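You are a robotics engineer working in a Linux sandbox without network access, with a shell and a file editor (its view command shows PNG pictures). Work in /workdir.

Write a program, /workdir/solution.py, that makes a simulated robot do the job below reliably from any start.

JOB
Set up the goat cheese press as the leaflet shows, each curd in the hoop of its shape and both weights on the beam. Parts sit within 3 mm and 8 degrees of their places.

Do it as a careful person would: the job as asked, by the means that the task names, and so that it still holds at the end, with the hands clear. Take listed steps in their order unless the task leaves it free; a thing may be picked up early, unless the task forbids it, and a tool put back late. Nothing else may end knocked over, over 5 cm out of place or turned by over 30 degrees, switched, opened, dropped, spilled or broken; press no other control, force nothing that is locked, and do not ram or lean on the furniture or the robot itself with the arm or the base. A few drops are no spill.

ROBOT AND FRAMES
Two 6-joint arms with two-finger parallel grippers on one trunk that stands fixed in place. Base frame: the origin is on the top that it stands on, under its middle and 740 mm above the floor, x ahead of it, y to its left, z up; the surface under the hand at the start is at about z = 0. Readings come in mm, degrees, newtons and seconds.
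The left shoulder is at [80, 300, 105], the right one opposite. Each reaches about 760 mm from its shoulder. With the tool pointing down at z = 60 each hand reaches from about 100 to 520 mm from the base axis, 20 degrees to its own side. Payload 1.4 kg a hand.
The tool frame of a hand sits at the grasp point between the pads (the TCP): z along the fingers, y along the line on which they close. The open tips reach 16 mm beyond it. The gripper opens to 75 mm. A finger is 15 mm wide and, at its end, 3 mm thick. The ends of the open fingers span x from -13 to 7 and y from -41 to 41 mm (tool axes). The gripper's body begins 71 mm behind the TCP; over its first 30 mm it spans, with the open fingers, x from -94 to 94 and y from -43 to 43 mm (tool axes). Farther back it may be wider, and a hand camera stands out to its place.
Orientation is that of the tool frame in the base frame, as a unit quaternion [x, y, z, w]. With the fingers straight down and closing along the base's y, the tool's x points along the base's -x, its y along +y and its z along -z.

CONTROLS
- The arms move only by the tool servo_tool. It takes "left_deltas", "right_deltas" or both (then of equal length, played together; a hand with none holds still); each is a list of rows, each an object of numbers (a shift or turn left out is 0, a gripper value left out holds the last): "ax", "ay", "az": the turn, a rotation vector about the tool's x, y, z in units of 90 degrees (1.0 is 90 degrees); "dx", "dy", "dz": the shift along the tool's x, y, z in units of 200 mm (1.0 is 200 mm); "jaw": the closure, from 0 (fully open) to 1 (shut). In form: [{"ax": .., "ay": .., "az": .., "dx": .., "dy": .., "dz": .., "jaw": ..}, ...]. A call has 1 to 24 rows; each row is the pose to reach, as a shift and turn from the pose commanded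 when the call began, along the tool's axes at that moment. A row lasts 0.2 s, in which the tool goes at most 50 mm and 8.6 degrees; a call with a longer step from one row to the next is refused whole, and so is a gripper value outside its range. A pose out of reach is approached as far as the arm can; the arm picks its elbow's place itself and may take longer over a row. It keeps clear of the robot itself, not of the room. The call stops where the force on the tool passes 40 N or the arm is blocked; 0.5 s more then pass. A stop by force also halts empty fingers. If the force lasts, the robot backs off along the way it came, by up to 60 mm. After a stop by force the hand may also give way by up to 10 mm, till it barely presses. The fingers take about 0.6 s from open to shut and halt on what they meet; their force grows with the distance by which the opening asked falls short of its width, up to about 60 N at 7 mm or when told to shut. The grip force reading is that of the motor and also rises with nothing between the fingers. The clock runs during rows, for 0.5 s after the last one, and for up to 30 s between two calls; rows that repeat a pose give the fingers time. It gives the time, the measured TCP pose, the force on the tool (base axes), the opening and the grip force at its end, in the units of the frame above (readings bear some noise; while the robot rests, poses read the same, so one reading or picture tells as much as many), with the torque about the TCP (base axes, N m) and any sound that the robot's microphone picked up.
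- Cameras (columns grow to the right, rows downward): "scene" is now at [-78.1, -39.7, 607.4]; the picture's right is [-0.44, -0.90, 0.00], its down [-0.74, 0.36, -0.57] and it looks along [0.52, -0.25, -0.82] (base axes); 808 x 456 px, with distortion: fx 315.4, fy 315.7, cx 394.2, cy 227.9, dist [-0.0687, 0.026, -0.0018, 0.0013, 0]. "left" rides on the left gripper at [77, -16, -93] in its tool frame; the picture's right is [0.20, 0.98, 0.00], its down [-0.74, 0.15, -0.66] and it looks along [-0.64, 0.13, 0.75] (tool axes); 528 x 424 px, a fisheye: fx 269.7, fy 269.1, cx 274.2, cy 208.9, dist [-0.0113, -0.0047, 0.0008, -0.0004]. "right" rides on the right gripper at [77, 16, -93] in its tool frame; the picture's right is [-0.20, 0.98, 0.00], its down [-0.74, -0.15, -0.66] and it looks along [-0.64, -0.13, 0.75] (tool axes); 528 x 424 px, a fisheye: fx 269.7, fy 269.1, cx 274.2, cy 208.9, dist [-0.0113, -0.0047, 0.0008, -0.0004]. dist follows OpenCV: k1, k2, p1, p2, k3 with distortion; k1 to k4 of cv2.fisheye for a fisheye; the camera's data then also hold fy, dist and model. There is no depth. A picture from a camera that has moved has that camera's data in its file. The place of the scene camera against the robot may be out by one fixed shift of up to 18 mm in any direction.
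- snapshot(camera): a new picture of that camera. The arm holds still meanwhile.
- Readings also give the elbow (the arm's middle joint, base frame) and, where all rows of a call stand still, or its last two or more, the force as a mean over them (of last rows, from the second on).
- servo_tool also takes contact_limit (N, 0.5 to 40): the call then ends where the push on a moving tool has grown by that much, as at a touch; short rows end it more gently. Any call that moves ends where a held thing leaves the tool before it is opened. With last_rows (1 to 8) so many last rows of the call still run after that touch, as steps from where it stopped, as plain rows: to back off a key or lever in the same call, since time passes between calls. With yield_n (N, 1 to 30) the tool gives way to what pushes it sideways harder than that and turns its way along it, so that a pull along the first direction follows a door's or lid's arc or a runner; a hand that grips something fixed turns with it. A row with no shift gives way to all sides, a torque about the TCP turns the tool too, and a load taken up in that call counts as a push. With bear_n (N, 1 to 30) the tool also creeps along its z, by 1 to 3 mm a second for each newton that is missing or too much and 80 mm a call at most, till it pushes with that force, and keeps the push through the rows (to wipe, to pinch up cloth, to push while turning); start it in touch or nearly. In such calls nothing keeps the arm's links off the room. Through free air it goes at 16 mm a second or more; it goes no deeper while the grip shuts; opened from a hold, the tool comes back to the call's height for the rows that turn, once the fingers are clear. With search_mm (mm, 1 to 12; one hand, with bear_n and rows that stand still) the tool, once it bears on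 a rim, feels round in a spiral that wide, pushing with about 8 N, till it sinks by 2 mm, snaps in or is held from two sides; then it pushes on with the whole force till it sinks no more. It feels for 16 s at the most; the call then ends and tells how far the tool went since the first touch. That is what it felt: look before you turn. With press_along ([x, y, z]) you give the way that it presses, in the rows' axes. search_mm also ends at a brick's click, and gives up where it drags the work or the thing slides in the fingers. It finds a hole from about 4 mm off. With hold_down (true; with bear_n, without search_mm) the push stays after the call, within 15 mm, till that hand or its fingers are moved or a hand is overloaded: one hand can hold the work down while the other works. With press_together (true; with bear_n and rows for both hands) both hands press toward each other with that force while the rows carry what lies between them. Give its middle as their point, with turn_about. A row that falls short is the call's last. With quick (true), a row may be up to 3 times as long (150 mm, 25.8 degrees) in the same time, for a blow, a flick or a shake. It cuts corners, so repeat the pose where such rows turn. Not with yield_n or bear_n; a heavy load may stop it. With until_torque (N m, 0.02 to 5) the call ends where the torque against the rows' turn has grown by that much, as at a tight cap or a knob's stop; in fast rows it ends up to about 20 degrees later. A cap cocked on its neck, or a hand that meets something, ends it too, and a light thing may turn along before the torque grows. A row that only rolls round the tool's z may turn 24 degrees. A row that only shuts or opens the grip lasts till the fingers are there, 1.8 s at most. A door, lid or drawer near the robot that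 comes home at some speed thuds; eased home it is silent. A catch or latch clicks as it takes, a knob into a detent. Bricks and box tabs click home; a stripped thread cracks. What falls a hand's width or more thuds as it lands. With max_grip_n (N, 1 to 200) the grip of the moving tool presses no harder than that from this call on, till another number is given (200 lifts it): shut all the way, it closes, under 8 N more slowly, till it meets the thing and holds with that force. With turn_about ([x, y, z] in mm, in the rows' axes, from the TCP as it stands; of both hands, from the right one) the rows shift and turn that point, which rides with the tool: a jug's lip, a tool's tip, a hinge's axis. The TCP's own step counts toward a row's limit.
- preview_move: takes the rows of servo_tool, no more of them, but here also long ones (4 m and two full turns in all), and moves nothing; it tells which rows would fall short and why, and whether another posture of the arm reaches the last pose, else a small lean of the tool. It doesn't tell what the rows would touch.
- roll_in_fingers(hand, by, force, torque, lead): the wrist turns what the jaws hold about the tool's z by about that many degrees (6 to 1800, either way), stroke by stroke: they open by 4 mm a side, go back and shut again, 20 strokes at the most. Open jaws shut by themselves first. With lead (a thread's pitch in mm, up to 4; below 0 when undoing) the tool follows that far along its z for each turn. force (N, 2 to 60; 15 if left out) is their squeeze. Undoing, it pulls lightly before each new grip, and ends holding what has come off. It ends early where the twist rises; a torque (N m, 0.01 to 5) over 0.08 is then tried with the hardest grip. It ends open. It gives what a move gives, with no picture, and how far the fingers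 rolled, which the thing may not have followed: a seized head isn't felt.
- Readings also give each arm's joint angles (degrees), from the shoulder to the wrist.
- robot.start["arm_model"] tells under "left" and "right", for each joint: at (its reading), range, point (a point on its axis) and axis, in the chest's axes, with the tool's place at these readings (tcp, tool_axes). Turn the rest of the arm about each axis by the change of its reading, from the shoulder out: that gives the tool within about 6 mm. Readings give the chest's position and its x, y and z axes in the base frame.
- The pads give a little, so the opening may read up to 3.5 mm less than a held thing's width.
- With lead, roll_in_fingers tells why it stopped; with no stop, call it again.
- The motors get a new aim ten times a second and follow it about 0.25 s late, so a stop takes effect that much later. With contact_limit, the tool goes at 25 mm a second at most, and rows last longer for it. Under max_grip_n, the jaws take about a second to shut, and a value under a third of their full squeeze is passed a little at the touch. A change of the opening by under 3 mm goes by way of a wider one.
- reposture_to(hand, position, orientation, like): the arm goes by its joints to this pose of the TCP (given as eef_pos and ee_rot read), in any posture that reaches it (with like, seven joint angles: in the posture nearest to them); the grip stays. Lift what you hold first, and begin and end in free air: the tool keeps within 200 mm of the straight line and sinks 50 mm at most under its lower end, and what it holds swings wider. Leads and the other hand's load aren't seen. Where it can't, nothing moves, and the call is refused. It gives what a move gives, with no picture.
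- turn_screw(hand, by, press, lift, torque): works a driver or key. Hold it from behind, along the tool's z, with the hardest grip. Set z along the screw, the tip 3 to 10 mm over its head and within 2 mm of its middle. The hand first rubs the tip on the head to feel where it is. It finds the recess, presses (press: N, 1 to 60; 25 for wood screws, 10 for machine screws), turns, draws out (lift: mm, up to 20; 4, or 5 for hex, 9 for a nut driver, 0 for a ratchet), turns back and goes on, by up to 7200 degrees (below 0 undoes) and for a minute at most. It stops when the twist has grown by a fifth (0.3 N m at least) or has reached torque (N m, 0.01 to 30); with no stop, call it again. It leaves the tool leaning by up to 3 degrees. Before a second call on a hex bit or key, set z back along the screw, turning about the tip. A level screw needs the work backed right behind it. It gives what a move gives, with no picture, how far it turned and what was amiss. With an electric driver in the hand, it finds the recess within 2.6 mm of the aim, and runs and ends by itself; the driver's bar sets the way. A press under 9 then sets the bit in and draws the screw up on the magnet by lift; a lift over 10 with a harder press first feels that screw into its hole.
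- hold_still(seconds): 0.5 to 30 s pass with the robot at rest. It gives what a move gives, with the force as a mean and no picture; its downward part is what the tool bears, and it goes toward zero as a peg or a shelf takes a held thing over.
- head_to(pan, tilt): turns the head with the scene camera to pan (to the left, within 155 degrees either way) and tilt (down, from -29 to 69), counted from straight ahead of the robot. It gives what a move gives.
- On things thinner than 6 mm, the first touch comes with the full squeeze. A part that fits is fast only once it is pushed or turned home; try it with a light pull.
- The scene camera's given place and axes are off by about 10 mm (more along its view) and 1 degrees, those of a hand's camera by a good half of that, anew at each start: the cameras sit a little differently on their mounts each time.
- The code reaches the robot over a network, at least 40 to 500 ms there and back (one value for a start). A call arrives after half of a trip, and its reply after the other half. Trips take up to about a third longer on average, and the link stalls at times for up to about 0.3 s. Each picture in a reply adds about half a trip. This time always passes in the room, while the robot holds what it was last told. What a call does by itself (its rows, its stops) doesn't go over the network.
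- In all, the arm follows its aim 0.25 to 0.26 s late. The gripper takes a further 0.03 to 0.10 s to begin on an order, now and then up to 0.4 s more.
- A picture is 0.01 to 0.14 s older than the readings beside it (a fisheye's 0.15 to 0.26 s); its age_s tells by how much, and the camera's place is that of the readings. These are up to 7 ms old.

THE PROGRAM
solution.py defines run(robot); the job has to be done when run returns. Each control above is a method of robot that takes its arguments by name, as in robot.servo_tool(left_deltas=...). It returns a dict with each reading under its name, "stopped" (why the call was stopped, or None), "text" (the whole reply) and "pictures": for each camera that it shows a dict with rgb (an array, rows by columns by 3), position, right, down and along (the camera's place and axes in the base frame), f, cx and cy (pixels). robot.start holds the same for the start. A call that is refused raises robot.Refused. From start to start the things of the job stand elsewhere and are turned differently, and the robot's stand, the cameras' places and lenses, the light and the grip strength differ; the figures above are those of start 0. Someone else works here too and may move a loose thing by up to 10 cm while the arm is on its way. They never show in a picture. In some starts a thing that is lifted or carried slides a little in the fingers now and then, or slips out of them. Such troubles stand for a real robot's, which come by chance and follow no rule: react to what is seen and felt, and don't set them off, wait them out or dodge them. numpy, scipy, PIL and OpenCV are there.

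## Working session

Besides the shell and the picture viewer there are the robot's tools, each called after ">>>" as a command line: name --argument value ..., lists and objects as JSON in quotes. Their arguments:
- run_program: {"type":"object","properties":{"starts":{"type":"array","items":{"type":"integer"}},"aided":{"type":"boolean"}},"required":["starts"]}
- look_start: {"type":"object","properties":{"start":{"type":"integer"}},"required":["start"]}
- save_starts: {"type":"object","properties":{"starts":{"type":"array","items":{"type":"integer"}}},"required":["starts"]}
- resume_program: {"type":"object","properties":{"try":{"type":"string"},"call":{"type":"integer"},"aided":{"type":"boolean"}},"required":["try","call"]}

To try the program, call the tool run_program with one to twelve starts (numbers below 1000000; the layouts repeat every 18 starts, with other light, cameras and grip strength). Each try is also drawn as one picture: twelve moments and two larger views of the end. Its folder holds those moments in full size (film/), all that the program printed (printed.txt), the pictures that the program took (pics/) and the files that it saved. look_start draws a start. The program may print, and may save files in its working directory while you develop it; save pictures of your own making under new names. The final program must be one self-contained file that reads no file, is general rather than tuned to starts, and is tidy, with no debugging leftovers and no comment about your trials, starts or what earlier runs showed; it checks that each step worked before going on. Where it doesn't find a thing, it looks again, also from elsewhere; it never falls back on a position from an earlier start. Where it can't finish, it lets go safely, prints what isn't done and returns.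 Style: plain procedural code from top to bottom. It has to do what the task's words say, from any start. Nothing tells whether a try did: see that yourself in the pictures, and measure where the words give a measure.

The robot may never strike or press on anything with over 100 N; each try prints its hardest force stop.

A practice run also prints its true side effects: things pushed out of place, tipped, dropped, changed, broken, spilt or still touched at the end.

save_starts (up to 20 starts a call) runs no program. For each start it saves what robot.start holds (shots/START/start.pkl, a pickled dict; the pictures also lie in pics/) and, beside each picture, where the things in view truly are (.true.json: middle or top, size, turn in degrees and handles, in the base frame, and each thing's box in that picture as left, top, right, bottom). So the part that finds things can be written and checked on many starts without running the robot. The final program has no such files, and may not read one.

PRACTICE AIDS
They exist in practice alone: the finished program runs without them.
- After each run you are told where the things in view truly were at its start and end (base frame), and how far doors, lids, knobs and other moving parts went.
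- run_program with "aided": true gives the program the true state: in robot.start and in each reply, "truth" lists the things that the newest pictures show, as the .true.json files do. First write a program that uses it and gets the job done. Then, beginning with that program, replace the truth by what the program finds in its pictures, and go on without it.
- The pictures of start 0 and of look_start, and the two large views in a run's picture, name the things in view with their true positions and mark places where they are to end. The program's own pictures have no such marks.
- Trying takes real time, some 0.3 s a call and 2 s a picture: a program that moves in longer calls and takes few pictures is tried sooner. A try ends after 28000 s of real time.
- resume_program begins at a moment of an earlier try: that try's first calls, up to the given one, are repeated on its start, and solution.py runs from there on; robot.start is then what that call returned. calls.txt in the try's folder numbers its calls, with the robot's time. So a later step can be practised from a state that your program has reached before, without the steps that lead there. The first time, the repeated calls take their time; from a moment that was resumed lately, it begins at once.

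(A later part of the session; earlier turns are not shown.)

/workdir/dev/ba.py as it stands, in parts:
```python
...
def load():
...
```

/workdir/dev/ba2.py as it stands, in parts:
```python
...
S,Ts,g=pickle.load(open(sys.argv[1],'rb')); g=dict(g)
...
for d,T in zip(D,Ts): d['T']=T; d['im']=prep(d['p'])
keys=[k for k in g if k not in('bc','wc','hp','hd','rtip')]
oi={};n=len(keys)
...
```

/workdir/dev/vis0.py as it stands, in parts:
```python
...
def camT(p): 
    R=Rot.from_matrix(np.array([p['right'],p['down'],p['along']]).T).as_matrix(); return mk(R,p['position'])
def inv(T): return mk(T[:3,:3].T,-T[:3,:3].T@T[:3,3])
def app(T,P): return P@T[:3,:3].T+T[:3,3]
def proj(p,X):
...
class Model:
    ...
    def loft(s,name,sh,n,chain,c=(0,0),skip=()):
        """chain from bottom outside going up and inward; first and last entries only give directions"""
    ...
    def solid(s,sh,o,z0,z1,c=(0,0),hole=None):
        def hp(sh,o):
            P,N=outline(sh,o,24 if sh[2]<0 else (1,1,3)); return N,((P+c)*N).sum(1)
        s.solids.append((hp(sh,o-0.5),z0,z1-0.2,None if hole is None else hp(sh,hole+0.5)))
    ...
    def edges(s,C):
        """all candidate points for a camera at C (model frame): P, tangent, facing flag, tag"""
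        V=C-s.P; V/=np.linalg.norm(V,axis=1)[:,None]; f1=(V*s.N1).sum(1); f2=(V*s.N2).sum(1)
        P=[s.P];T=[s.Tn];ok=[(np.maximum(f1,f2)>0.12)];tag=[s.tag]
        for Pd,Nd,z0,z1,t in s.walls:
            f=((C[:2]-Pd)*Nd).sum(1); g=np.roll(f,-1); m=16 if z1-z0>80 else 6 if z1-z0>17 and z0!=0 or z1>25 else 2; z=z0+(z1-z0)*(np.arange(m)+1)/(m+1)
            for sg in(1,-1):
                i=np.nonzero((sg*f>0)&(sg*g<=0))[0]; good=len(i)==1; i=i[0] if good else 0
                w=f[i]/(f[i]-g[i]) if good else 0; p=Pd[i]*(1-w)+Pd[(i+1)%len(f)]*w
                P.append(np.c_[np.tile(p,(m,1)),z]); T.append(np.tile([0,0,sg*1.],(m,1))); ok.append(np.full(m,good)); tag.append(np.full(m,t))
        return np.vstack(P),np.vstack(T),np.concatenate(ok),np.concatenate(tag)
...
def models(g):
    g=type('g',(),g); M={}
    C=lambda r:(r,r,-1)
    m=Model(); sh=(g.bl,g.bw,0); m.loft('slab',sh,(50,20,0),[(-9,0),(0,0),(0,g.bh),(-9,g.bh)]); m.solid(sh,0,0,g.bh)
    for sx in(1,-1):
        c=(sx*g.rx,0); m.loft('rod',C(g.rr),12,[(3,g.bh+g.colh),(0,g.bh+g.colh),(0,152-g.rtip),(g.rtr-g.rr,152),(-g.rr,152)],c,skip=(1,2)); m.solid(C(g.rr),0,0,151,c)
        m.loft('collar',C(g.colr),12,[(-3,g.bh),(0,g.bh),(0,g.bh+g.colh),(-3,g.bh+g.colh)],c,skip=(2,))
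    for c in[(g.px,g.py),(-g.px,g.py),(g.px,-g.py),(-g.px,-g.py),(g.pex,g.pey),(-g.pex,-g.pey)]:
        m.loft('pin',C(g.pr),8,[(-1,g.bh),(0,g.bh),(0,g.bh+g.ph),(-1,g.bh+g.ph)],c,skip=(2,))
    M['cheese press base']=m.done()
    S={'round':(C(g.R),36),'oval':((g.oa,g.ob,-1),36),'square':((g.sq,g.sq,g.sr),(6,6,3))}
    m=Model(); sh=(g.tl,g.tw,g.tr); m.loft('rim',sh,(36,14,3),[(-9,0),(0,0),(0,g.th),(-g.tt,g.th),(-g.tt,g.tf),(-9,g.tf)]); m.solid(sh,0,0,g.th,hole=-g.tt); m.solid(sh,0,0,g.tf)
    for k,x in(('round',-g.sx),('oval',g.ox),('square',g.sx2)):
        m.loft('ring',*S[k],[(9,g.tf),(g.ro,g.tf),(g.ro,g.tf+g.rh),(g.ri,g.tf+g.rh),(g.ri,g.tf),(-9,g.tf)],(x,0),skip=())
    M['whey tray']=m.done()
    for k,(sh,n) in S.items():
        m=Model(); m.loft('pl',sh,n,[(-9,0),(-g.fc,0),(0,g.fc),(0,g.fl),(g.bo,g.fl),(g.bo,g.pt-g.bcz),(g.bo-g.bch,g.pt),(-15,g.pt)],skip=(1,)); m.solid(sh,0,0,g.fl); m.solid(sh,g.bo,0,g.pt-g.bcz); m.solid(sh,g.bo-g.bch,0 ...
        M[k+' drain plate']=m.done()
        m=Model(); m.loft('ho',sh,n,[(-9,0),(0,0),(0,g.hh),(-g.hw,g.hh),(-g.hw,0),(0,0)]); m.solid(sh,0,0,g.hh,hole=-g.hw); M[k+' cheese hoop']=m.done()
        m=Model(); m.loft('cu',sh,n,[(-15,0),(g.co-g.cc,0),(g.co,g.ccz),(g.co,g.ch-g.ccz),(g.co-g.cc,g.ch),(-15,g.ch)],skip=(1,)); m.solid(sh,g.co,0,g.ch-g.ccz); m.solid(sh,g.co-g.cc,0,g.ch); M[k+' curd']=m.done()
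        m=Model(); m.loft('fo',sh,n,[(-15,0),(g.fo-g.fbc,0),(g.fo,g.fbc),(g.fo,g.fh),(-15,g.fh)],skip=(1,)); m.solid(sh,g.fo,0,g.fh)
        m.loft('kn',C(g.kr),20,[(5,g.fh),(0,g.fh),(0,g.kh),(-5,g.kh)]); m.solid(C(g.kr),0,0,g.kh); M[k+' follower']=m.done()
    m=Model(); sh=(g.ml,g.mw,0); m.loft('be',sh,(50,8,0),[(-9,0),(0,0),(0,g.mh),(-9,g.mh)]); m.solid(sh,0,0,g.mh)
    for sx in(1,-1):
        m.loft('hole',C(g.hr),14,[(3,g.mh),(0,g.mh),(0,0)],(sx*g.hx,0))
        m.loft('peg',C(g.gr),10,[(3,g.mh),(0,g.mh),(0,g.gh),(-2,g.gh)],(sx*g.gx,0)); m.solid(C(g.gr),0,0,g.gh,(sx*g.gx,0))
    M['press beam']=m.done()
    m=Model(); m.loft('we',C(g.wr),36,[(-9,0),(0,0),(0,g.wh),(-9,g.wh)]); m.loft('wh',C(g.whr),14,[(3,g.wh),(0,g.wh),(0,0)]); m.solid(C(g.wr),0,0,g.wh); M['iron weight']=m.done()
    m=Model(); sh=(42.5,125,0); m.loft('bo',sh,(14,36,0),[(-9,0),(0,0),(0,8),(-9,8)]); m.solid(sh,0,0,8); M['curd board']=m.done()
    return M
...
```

View /workdir/v/a.png

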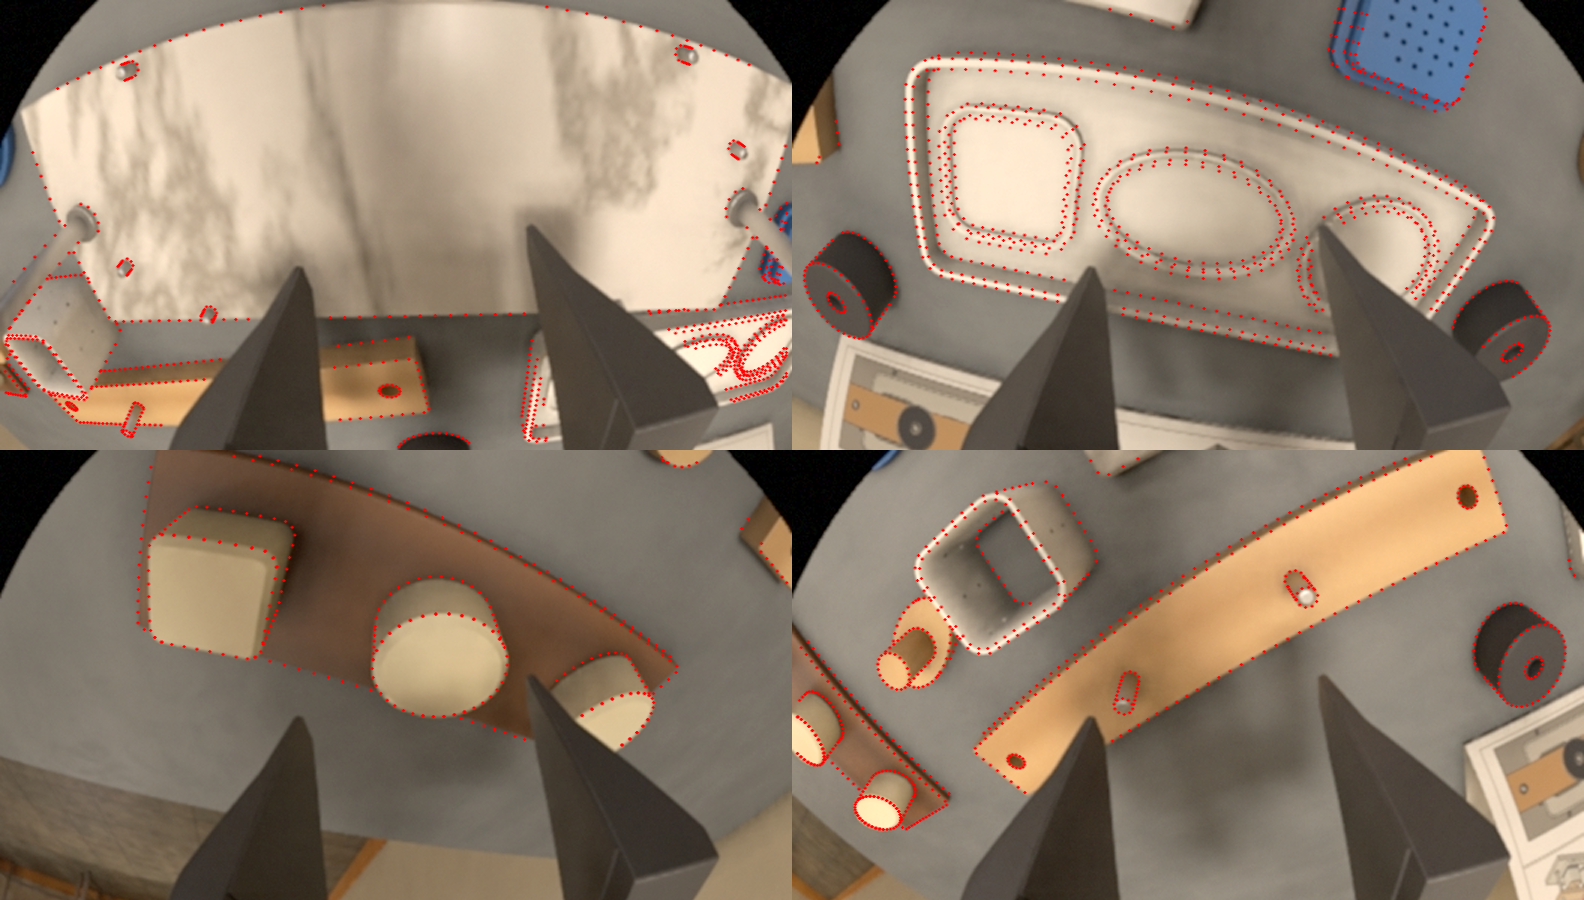

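```bash
cd /workdir/dev; cat > err.py <<'E'
from ba import *
from scipy.optimize import least_squares
np.set_printoptions(linewidth=200,suppress=True,precision=2)
S,D=load(); S,Ts,g=pickle.load(open('ba1.pkl','rb'))
for d,T in zip(D,Ts): d['T']=T
def grav(A,q,P,T):
    ms=[(P[1]+P[2])/2,(P[2]+P[3])/2,P[3],(P[5]+T[:3,3])/2]; mm=[1.2,1.0,.5,.9]; first=[1,2,3,5]
    t=np.zeros(6)
    for i in range(6):
        for c,m,f in zip(ms,mm,first):
            if i<=f: t[i]+=A[i]@np.cross(c-P[i],[0,0,-9.81*m])/1000
    return t
for st in range(4):
    A=Arm(pickle.load(open(f'../shots/{st}/start.pkl','rb')),'right'); Dd=[d for d in D if d['st']==st]
    for k,d in enumerate(Dd):
        d['q']=np.radians(np.array(d['r']['right_joint angles'])[J]); Tt=d['T']@inv(d['X'])
        d['q']=A.ik(d['Tr'],d['q'])[0]
        F,Jc,P=A.fk(d['q'],True); d['tau']=grav(Jc[3:].T,d['q'],P,F); d['J']=Jc
        d['e']=np.r_[Tt[:3,3]-d['Tr'][:3,3],lg(Tt[:3,:3]@d['Tr'][:3,:3].T)]; d['dq']=np.linalg.solve(Jc,d['e'])
        if st==1: print(d['label'],np.degrees(d['q']).round(),d['e'][:3].round(1),np.degrees(d['e'][3:]).round(1),np.degrees(d['dq']))
    def res(x,full):
        out=[]
        for d in Dd:
            dq=np.radians(x[:6]+np.r_[0,x[6:11]]*d['tau'])
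            T=mk(rv(np.radians(x[17:20])),x[20:23])@A.fk(d['q']+dq)@mk(rv(np.radians(x[11:14])),x[14:17])@d['X']
            E=inv(T@inv(d['X']))@d['T']@inv(d['X']); out.append(np.r_[E[:3,3],np.degrees(lg(E[:3,:3]))*3])
        return np.r_[np.concatenate(out),x*np.r_[[.2]*6,[.3]*5,[.5]*3,[.2]*3,[.5]*3,[.2]*3]]
    o=least_squares(res,np.zeros(23),args=(1,),loss='soft_l1'); r=o.fun[:-23].reshape(-1,6)/[1,1,1,3,3,3]
    print(st,'off',o.x[:6],'compl',o.x[6:11],'tool',o.x[11:17],'base',o.x[17:]); print('  rms',r.std(0),'mean err',np.mean([d['e'] for d in Dd],0)*[1,1,1,57,57,57])
E
python3 err.py
```

```text
0 off [ 0.9   0.38  0.56 -1.45  0.01 -2.5 ] compl [ 0.04 -0.24  0.52 -0.19  0.04] tool [-0.08  0.18 -0.32 -0.07 -0.32  2.78] base [-0.14 -0.72 -0.95 -1.83  3.55 -0.08]
  rms [0.74 0.39 0.73 0.15 0.23 0.12] mean err [-1.93  0.7  -0.7  -0.44 -1.54  2.71]
rand [ 25. -10.  98.  67.  85.  57.] [-2.1  6.3  7.3] [-0.6 -5.1  2.1] [ 2.82 -2.84  1.39 -2.89  2.72 -0.46]
rand [-46.  -6.  91.  79.  82.  23.] [ -8.6 -11.1   1.9] [-4.4 -1.2  2.4] [-1.77 -2.34  1.63 -2.55  0.92 -4.72]
rand [  2. -18. 100.  77.  85. -35.] [ 1.9 -0.3  8.5] [-2.1 -4.3  1.9] [ 1.56 -2.91  0.9  -2.13  2.01 -1.12]
rand [-66.   0.  89.  71.  81.  52.] [-14.7  -9.9   1.3] [-4.5  0.6  2.3] [-2.35 -1.9   1.8  -2.93  0.67 -5.22]
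rand [ 6. -7. 90. 78. 87. -2.] [1.4 1.8 7. ] [-1.8 -4.4  2.3] [ 1.85 -2.91  1.38 -2.61  2.04 -1.21]
rand [-26. -25. 106.  73.  96. -40.] [-3.5 -6.4  9.5] [-3.7 -2.3  1.8] [-0.71 -3.13  0.97 -1.85  0.94 -3.29]
rand [-17. -27. 107.  74.  99. -21.] [-1.9 -4.9  9.1] [-3.2 -2.8  1.8] [ 0.1  -3.02  0.67 -1.6   1.34 -2.54]
rand [30. -6. 95. 71. 79. 55.] [-1.8  7.8  5.6] [ 0.1 -5.3  2.2] [ 2.9  -2.58  1.34 -3.34  2.6  -0.22]
rand [33. 21. 61. 74. 94. 33.] [-2.  11.5  7.6] [-0.2 -4.5  2.1] [ 2.59 -2.26  2.19 -3.61  2.61 -0.66]
rand [ 28. -17.  98.  83.  90.  39.] [-0.3  7.9  6.2] [ 0.  -4.8  2.4] [ 3.8  -2.19  0.31 -2.31  2.55  0.69]
rand [  9. -12.  99.  80.  88.  60.] [-1.3  2.   4.5] [-1.6 -4.6  2.6] [ 2.05 -3.22  1.62 -2.63  2.06 -1.11]
rand [-43.   8.  80.  71.  93. -27.] [ -6.8 -10.1   5.3] [-4.  -1.2  1.9] [-1.19 -3.12  3.39 -4.01  0.8  -3.69]
rand [39. 12. 71. 78. 94. 21.] [-1.3 12.8  7.1] [ 0.4 -4.4  2.3] [ 2.99 -1.61  0.87 -2.99  2.54 -0.21]
rand [44. -7. 95. 79. 85. 50.] [-2.7 12.1  4.3] [ 1.4 -4.9  2.5] [ 3.97 -1.87  0.61 -3.28  2.65  0.91]
rand [ 18. -18. 102.  73.  89.   9.] [0.6 5.3 8.1] [-1.1 -4.7  2.1] [ 3.16 -2.64  0.62 -2.07  2.72 -0.02]
rand [-53.  -8.  95.  79.  88.  21.] [-10.  -11.6   2.2] [-4.2 -0.5  2.5] [-2.05 -2.26  1.54 -2.82  0.92 -4.95]
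rand [ 53.  18.  62.  79.  85. -34.] [-3.3 16.6  8.2] [ 1.8 -4.8  1.7] [ 3.17 -1.53  1.14 -4.02  3.08  0.37]
rand [21. 11. 77. 80. 93.  2.] [1.7 6.1 5. ] [-0.5 -4.5  2.3] [ 2.05 -2.94  2.56 -3.68  1.98 -0.72]
rand [  5.  20.  66.  77.  97. -32.] [1.7 2.  7.1] [-1.7 -3.7  2.1] [ 1.07 -3.59  4.17 -4.37  1.52 -1.64]
rand [ 56.   4.  83.  83.  89. -43.] [-3.5 18.4  7. ] [ 2.1 -4.   2.4] [ 3.79 -0.7  -0.44 -2.85  2.37  0.96]
rand [-35.  -1.  89.  76.  86. -44.] [-3.7 -9.2  5.5] [-3.9 -2.   2.1] [-0.81 -2.97  2.34 -2.98  1.22 -3.41]
rand [ 7. 19. 63. 82. 84. 22.] [0.5 2.7 3.6] [-1.9 -4.5  2.5] [ 1.5  -3.76  4.32 -4.68  2.05 -1.57]
rand [-38.  34.  40.  84.  91.  18.] [-7.  -7.4  3.6] [-3.9 -1.7  2.4] [-0.72 -6.67 10.96 -8.11  0.68 -3.61]
rand [-13.  -4.  96.  60.  96.   2.] [-2.6 -3.4  8.4] [-3.2 -3.1  1.6] [ 0.39 -3.69  2.79 -3.12  1.51 -2.25]
rand [ 33.   8.  80.  84.  92. -49.] [ 0.8 12.3  6. ] [ 0.5 -4.4  2.5] [ 2.97 -2.23  1.57 -3.31  2.1   0.22]
rand [ 56. -13.  96.  71.  89. -13.] [-3.9 16.1 10. ] [ 2.  -4.5  1.8] [ 4.73 -0.94 -0.47 -2.85  3.64  1.54]
c [  6.  -4. 114.  65.  90.   6.] [1.9 2.2 2.1] [-1.4 -4.3  2.9] [ 1.99 -3.36  2.24 -2.95  1.78 -1.1 ]
c [  6.  -3. 112.  66.  90.   6.] [1.6 2.1 1.7] [-1.4 -4.4  2.9] [ 1.91 -3.52  2.51 -3.18  1.74 -1.09]
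c [  6.  -4. 113.  66.  91.   7.] [1.6 2.6 1.8] [-1.3 -4.3  2.9] [ 2.03 -3.47  2.41 -3.09  1.72 -1.06]
c [  6.  -4. 113.  65.  91.   6.] [1.9 1.9 1.8] [-1.4 -4.2  2.8] [ 1.88 -3.38  2.34 -3.03  1.73 -1.06]
c [  7.  -4. 113.  66.  91.   7.] [1.7 1.4 1.8] [-1.3 -4.3  2.6] [ 1.75 -3.51  2.46 -3.11  1.76 -1.02]
c [  6.  -4. 113.  65.  91.   6.] [1.8 2.5 2.1] [-1.4 -4.5  2.9] [ 2.05 -3.58  2.46 -3.17  1.79 -1.02]
c [  7.  -4. 113.  65.  91.   7.] [1.8 1.5 2. ] [-1.4 -4.4  2.7] [ 1.79 -3.51  2.42 -3.09  1.77 -1.04]
c [  7.  -5. 115.  65.  91.   7.] [1.9 1.6 1.9] [-1.3 -4.2  2.7] [ 1.82 -3.37  2.23 -2.92  1.72 -1.03]
c [  7.  -4. 113.  66.  91.   7.] [1.7 1.7 2. ] [-1.3 -4.3  2.8] [ 1.83 -3.46  2.35 -3.03  1.73 -1.08]
c [  8.  -4. 113.  65.  91.   8.] [1.9 1.9 1.9] [-1.3 -4.3  2.6] [ 1.84 -3.4   2.33 -3.06  1.77 -0.96]
c [  7.  -4. 113.  66.  91.   7.] [1.7 2.4 1.9] [-1.3 -4.4  2.9] [ 2.   -3.49  2.41 -3.1   1.76 -1.03]
c [  7.  -4. 114.  64.  91.   7.] [1.6 2.  1.8] [-1.4 -4.5  2.9] [ 1.94 -3.68  2.61 -3.26  1.78 -1.1 ]
c [  7.  -4. 114.  65.  91.   7.] [1.9 1.9 1.9] [-1.3 -4.3  2.8] [ 1.87 -3.36  2.29 -3.01  1.75 -1.04]
1 off [ 2.87  0.15 -0.26 -4.03  1.88 -2.22] compl [0.03 0.03 0.22 0.24 2.78] tool [-0.    0.   -0.28 -0.24 -0.43 -0.73] base [ 0.39 -0.24 -2.33 -3.66  8.03  3.43]
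  rms [0.37 0.53 0.33 0.11 0.09 0.11] mean err [-1.26  2.38  4.73 -1.42 -3.77  2.38]
2 off [ 0.54 -0.22  1.22 -1.66  0.61 -0.36] compl [ 0.04 -0.11  0.43  0.67  2.31] tool [ 0.09  0.02 -0.02 -0.19 -0.27 -0.81] base [ 0.   -0.38 -0.39 -0.92  1.88  0.93]
  rms [0.26 0.44 0.25 0.08 0.08 0.09] mean err [-0.4   0.4   1.22 -0.63 -1.22  0.34]
3 off [ 1.09  0.39  0.75 -1.75  1.31  3.17] compl [ 0.03 -0.15  0.47  0.36  2.63] tool [ 0.09 -0.28  0.39 -0.4   0.38 -1.09] base [-0.03 -0.65 -0.83 -1.3   0.8  -0.53]
  rms [0.4  0.5  0.3  0.09 0.11 0.09] mean err [-0.77  0.7   2.22 -0.37 -1.96 -3.47]
```

```bash
cd /workdir/dev
python3 - <<'E'
s=open('vis0.py').read()
# free the heights of the lower edges, pin the known tops
s=s.replace("(50,20,0),[(-9,0),(0,0),(0,g.bh)","(50,20,0),[(-9,g.z1),(0,g.z1),(0,g.bh)")
s=s.replace("(36,14,3),[(-9,0),(0,0),(0,g.th)","(36,14,3),[(-9,g.z2),(0,g.z2),(0,g.th)")
s=s.replace("[(-9,0),(0,0),(0,g.hh),(-g.hw,g.hh),(-g.hw,0),(0,0)]","[(-9,g.z3),(0,g.z3),(0,g.hh),(-g.hw,g.hh),(-g.hw,g.z3),(0,g.z3)]")
s=s.replace("(50,8,0),[(-9,0),(0,0),(0,g.mh)","(50,8,0),[(-9,g.z4),(0,g.z4),(0,g.mh)")
s=s.replace("36,[(-9,0),(0,0),(0,g.wh)","36,[(-9,g.z5),(0,g.z5),(0,g.wh)")
s=s.replace("[(-9,0),(-g.fc,0),(0,g.fc),","[(-9,g.fc-2),(-2,g.fc-2),(0,g.fc),")
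s=s.replace("[(-15,0),(g.co-g.cc,0),(g.co,g.ccz),(g.co,g.ch-g.ccz),(g.co-g.cc,g.ch),(-15,g.ch)]","[(-15,g.cb-2),(g.co-2,g.cb-2),(g.co,g.cb),(g.co,g.ccz),(g.co-g.cc,g.ch),(-15,g.ch)]").replace("m.solid(sh,g.co,0,g.ch-g.ccz)","m.solid(sh,g.co,0,g.ccz)")
s=s.replace("sh=(42.5,125,0); m.loft('bo',sh,(14,36,0),[(-9,0),(0,0),(0,8),(-9,8)])","sh=(g.ow,g.ol,0); m.loft('bo',sh,(14,36,0),[(-9,g.z6),(0,g.z6),(0,8),(-9,8)])")
s=s.replace("m=16 if z1-z0>80 else 6 if z1-z0>17 and z0!=0 or z1>25 else 2","m=16 if z1-z0>80 else 6 if z1-z0>18.3 else 2")
s=s.replace("(0,g.bh+g.ph),(-1,g.bh+g.ph)],c,skip=(2,))","(0,g.bh+g.ph),(-1,g.bh+g.ph)],c,skip=(1,2,))")
open('vis0.py','w').write(s)
s=open('ba2.py').read()
s=s.replace("('bc','wc','hp','hd','rtip')","('bc','wc','hp','hd','rtip','th','pt','kh','hh','ch')")
open('ba2.py','w').write(s)
E
OMP_NUM_THREADS=1 python3 ba2.py ba1.pkl "[3,3,2.5,2.5,2,2,2,2]" "dict(z1=1.5,z2=1.5,z3=1,z4=1,z5=1,z6=1,ow=42.5,ol=125,cb=2,ccz=28,cc=2,ch=30,th=15,pt=15,kh=40,hh=50,gh=39.5,bh=22,mh=16,wh=29.5,fh=12.3,fl=7,fc=1.5,tf=3.5,rh=3,ri=1,ro=4,ox=0)"
cat > col.py <<'E'
from vis1 import *; import pickle,json
np.set_printoptions(linewidth=200,suppress=True,precision=2)
R={}
for st in range(18):
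    s=pickle.load(open(f'../shots/{st}/start.pkl','rb')); p=s['pictures']['scene']; im=p['rgb'].astype(float)
    f=lambda P:proj(p,app(inv(camT(p)),np.array(P,float)))
    uv=f([[x,y,0] for x in range(100,500,20) for y in range(-200,200,20)]).round().astype(int); tab=np.median(im[uv[:,1],uv[:,0]],0); R.setdefault('table',[]).append(tab)
    for t in json.load(open(f'../shots/{st}/pics/000_scene.true.json'))['things']:
        if 'box' in t and t['name'] in('round drain plate','round follower','iron weight','whey tray','oval curd','press beam'):
            l,tp,r,b=t['box']; x,y=(l+r)//2,int(tp*.6+b*.4); R.setdefault(t['name'],[]).append(np.median(im[y-2:y+3,x-2:x+3].reshape(-1,3),0)/tab)
for k,v in R.items(): print(k,np.percentile(v,[10,50,90],axis=0).tolist().__repr__()[:0],*np.percentile(v,[10,50,90],axis=0))
E
python3 col.py
```

```text
0 0.466 1 0.203 2 0.191 3 0.189 4 0.182 5 0.179 6 0.178 7 0.178 {'bl': 157.76, 'bw': 59.73, 'bh': 21.6, 'bc': 1.0, 'rx': 140.06, 'rr': 5.0, 'rtip': 4.0, 'rtr': 3.14, 'colr': 8.64, 'colh': 3.0, 'px': 90.13, 'py': 54.38, 'pex': 124.64, 'pey': 24.95, 'pr': 2.92, 'ph': 6.0, 'tl': 121.02, 'tw': 50.36, 'tr': 13.31, 'tt': 4.01, 'th': 15.0, 'tf': 4.44, 'sx': 78.04, 'sx2': 77.98, 'ox': 1.05, 'ri': -0.43, 'ro': 4.5, 'rh': 4.45, 'R': 28.6, 'oa': 35.13, 'ob': 22.63, 'sq': 26.22, 'sr': 10.69, 'fl': 7.24, 'fc': 1.39, 'bo': -3.95, 'bch': 1.21, 'bcz': 1.31, 'pt': 15.0, 'hw': 2.39, 'hh': 50.0, 'co': -4.33, 'cc': 2.48, 'ccz': 26.9, 'ch': 30.0, 'fo': -3.85, 'fh': 12.42, 'fbc': 4.33, 'kr': 10.85, 'kh': 40.0, 'ml': 158.03, 'mw': 24.04, 'mh': 15.97, 'hx': 139.94, 'hr': 5.57, 'gx': 45.05, 'gr': 4.24, 'gh': 39.59, 'wr': 27.32, 'wh': 29.78, 'whr': 7.18, 'wc': 0.7, 'hp': 7.5, 'hd': 1.0, 'z1': 5.27, 'z2': 3.97, 'z3': 2.02, 'z4': 2.99, 'z5': 2.57, 'z6': 1.49,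 'ow': 41.88, 'ol': 124.25, 'cb': 3.52}
{'rod3': (1046, 0.79, -0.09, 0.36), 'rods1': (3462, 0.46, 0.12, 0.21), 'ho2': (630, 0.98, -0.1, 0.17), 'ho3': (604, 0.97, -0.11, 0.31), 'slab2': (4834, 0.99, 0.02, 0.12), 'collar1': (448, 1.0, 0.29, 0.31), 'pins1': (990, 0.93, -0.05, 0.12), 'rim1': (378, 0.0, 9.0, 9.0), 'rim2': (642, 1.0, 0.08, 0.15), 'rim3': (610, 0.2, -0.07, 0.18), 'be1': (279, 0.0, 9.0, 9.0), 'be2': (609, 1.0, -0.02, 0.09), 'hole1': (251, 0.53, -0.09, 0.15), 'pl2': (180, 0.38, -0.18, 0.26), 'pl3': (392, 1.0, 0.09, 0.17), 'pl4': (188, 0.84, -0.36, 0.41), 'pl5': (338, 0.69, -0.18, 0.34), 'pl6': (350, 0.84, 0.06, 0.23), 'ho1': (86, 0.21, -0.12, 0.31), 'hos1': (124, 0.97, 0.08, 0.16), 'slab1': (175, 0.0, 9.0, 9.0), 'rim4': (104, 0.85, -0.19, 0.24), 'ring1': (262, 0.52, 0.05, 0.23), 'ring2': (298, 0.59, -0.09, 0.4), 'ring3': (264, 0.43, 0.74, 0.9), 'ring4': (247, 0.48, -0.32, 0.34), 'rims1': (12, 1.0, 0.46, 0.46), 'pls2': (49, 0.9, -0.79, 0.79), 'pls4': (33, 0.64, -0.78, 0.78), 'we1': (82, 0.04, -0.1, 0.1), 'we2': (149, 0.86, -0.11, 0.2), 'wh1': (73, 0.49, -0.13, 0.38), 'wes1': (46, 1.0, 0.23, 0.23), 'fo3': (250, 0.99, -0.0, 0.15), 'kn2': (184, 0.93, 0.11, 0.39), 'ho4': (100, 0.08, 1.02, 1.02), 'cu2': (125, 0.27, -0.18, 0.28), 'cu3': (205, 1.0, -0.03, 0.14), 'cu4': (309, 0.9, 0.13, 0.29), 'cus2': (105, 0.88, 0.02, 0.17), 'fos2': (34, 1.0, 0.05, 0.21), 'bo1': (98, 1.0, 0.0, 0.2), 'bo2': (190, 0.97, 0.08, 0.33), 'fo2': (103, 0.11, -0.61, 0.7), 'kn1': (82, 0.83, 0.02, 0.12), 'kns1': (92, 0.75, -0.1, 0.19), 'peg1': (28, 0.75, 0.1, 0.14), 'peg2': (66, 0.74, 1.23, 1.23), 'pegs1': (65, 0.95, -0.29, 0.29)}
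table  [77.4 79.4 76.1] [91.   89.   84.75] [110.2  105.65  99.5 ]
whey tray  [2.21 2.13 2.02] [2.32 2.21 2.12] [2.45 2.3  2.21]
round drain plate  [0.69 1.05 1.68] [0.75 1.1  1.72] [0.83 1.17 1.79]
round follower  [1.1  0.76 0.46] [1.25 0.88 0.53] [1.35 0.96 0.59]
oval curd  [2.1  1.9  1.54] [2.28 2.06 1.66] [2.41 2.17 1.73]
press beam  [1.21 0.9  0.6 ] [1.88 1.38 0.86] [2.07 1.54 0.98]
iron weight  [0.49 0.46 0.47] [0.51 0.48 0.49] [0.53 0.51 0.5 ]
```

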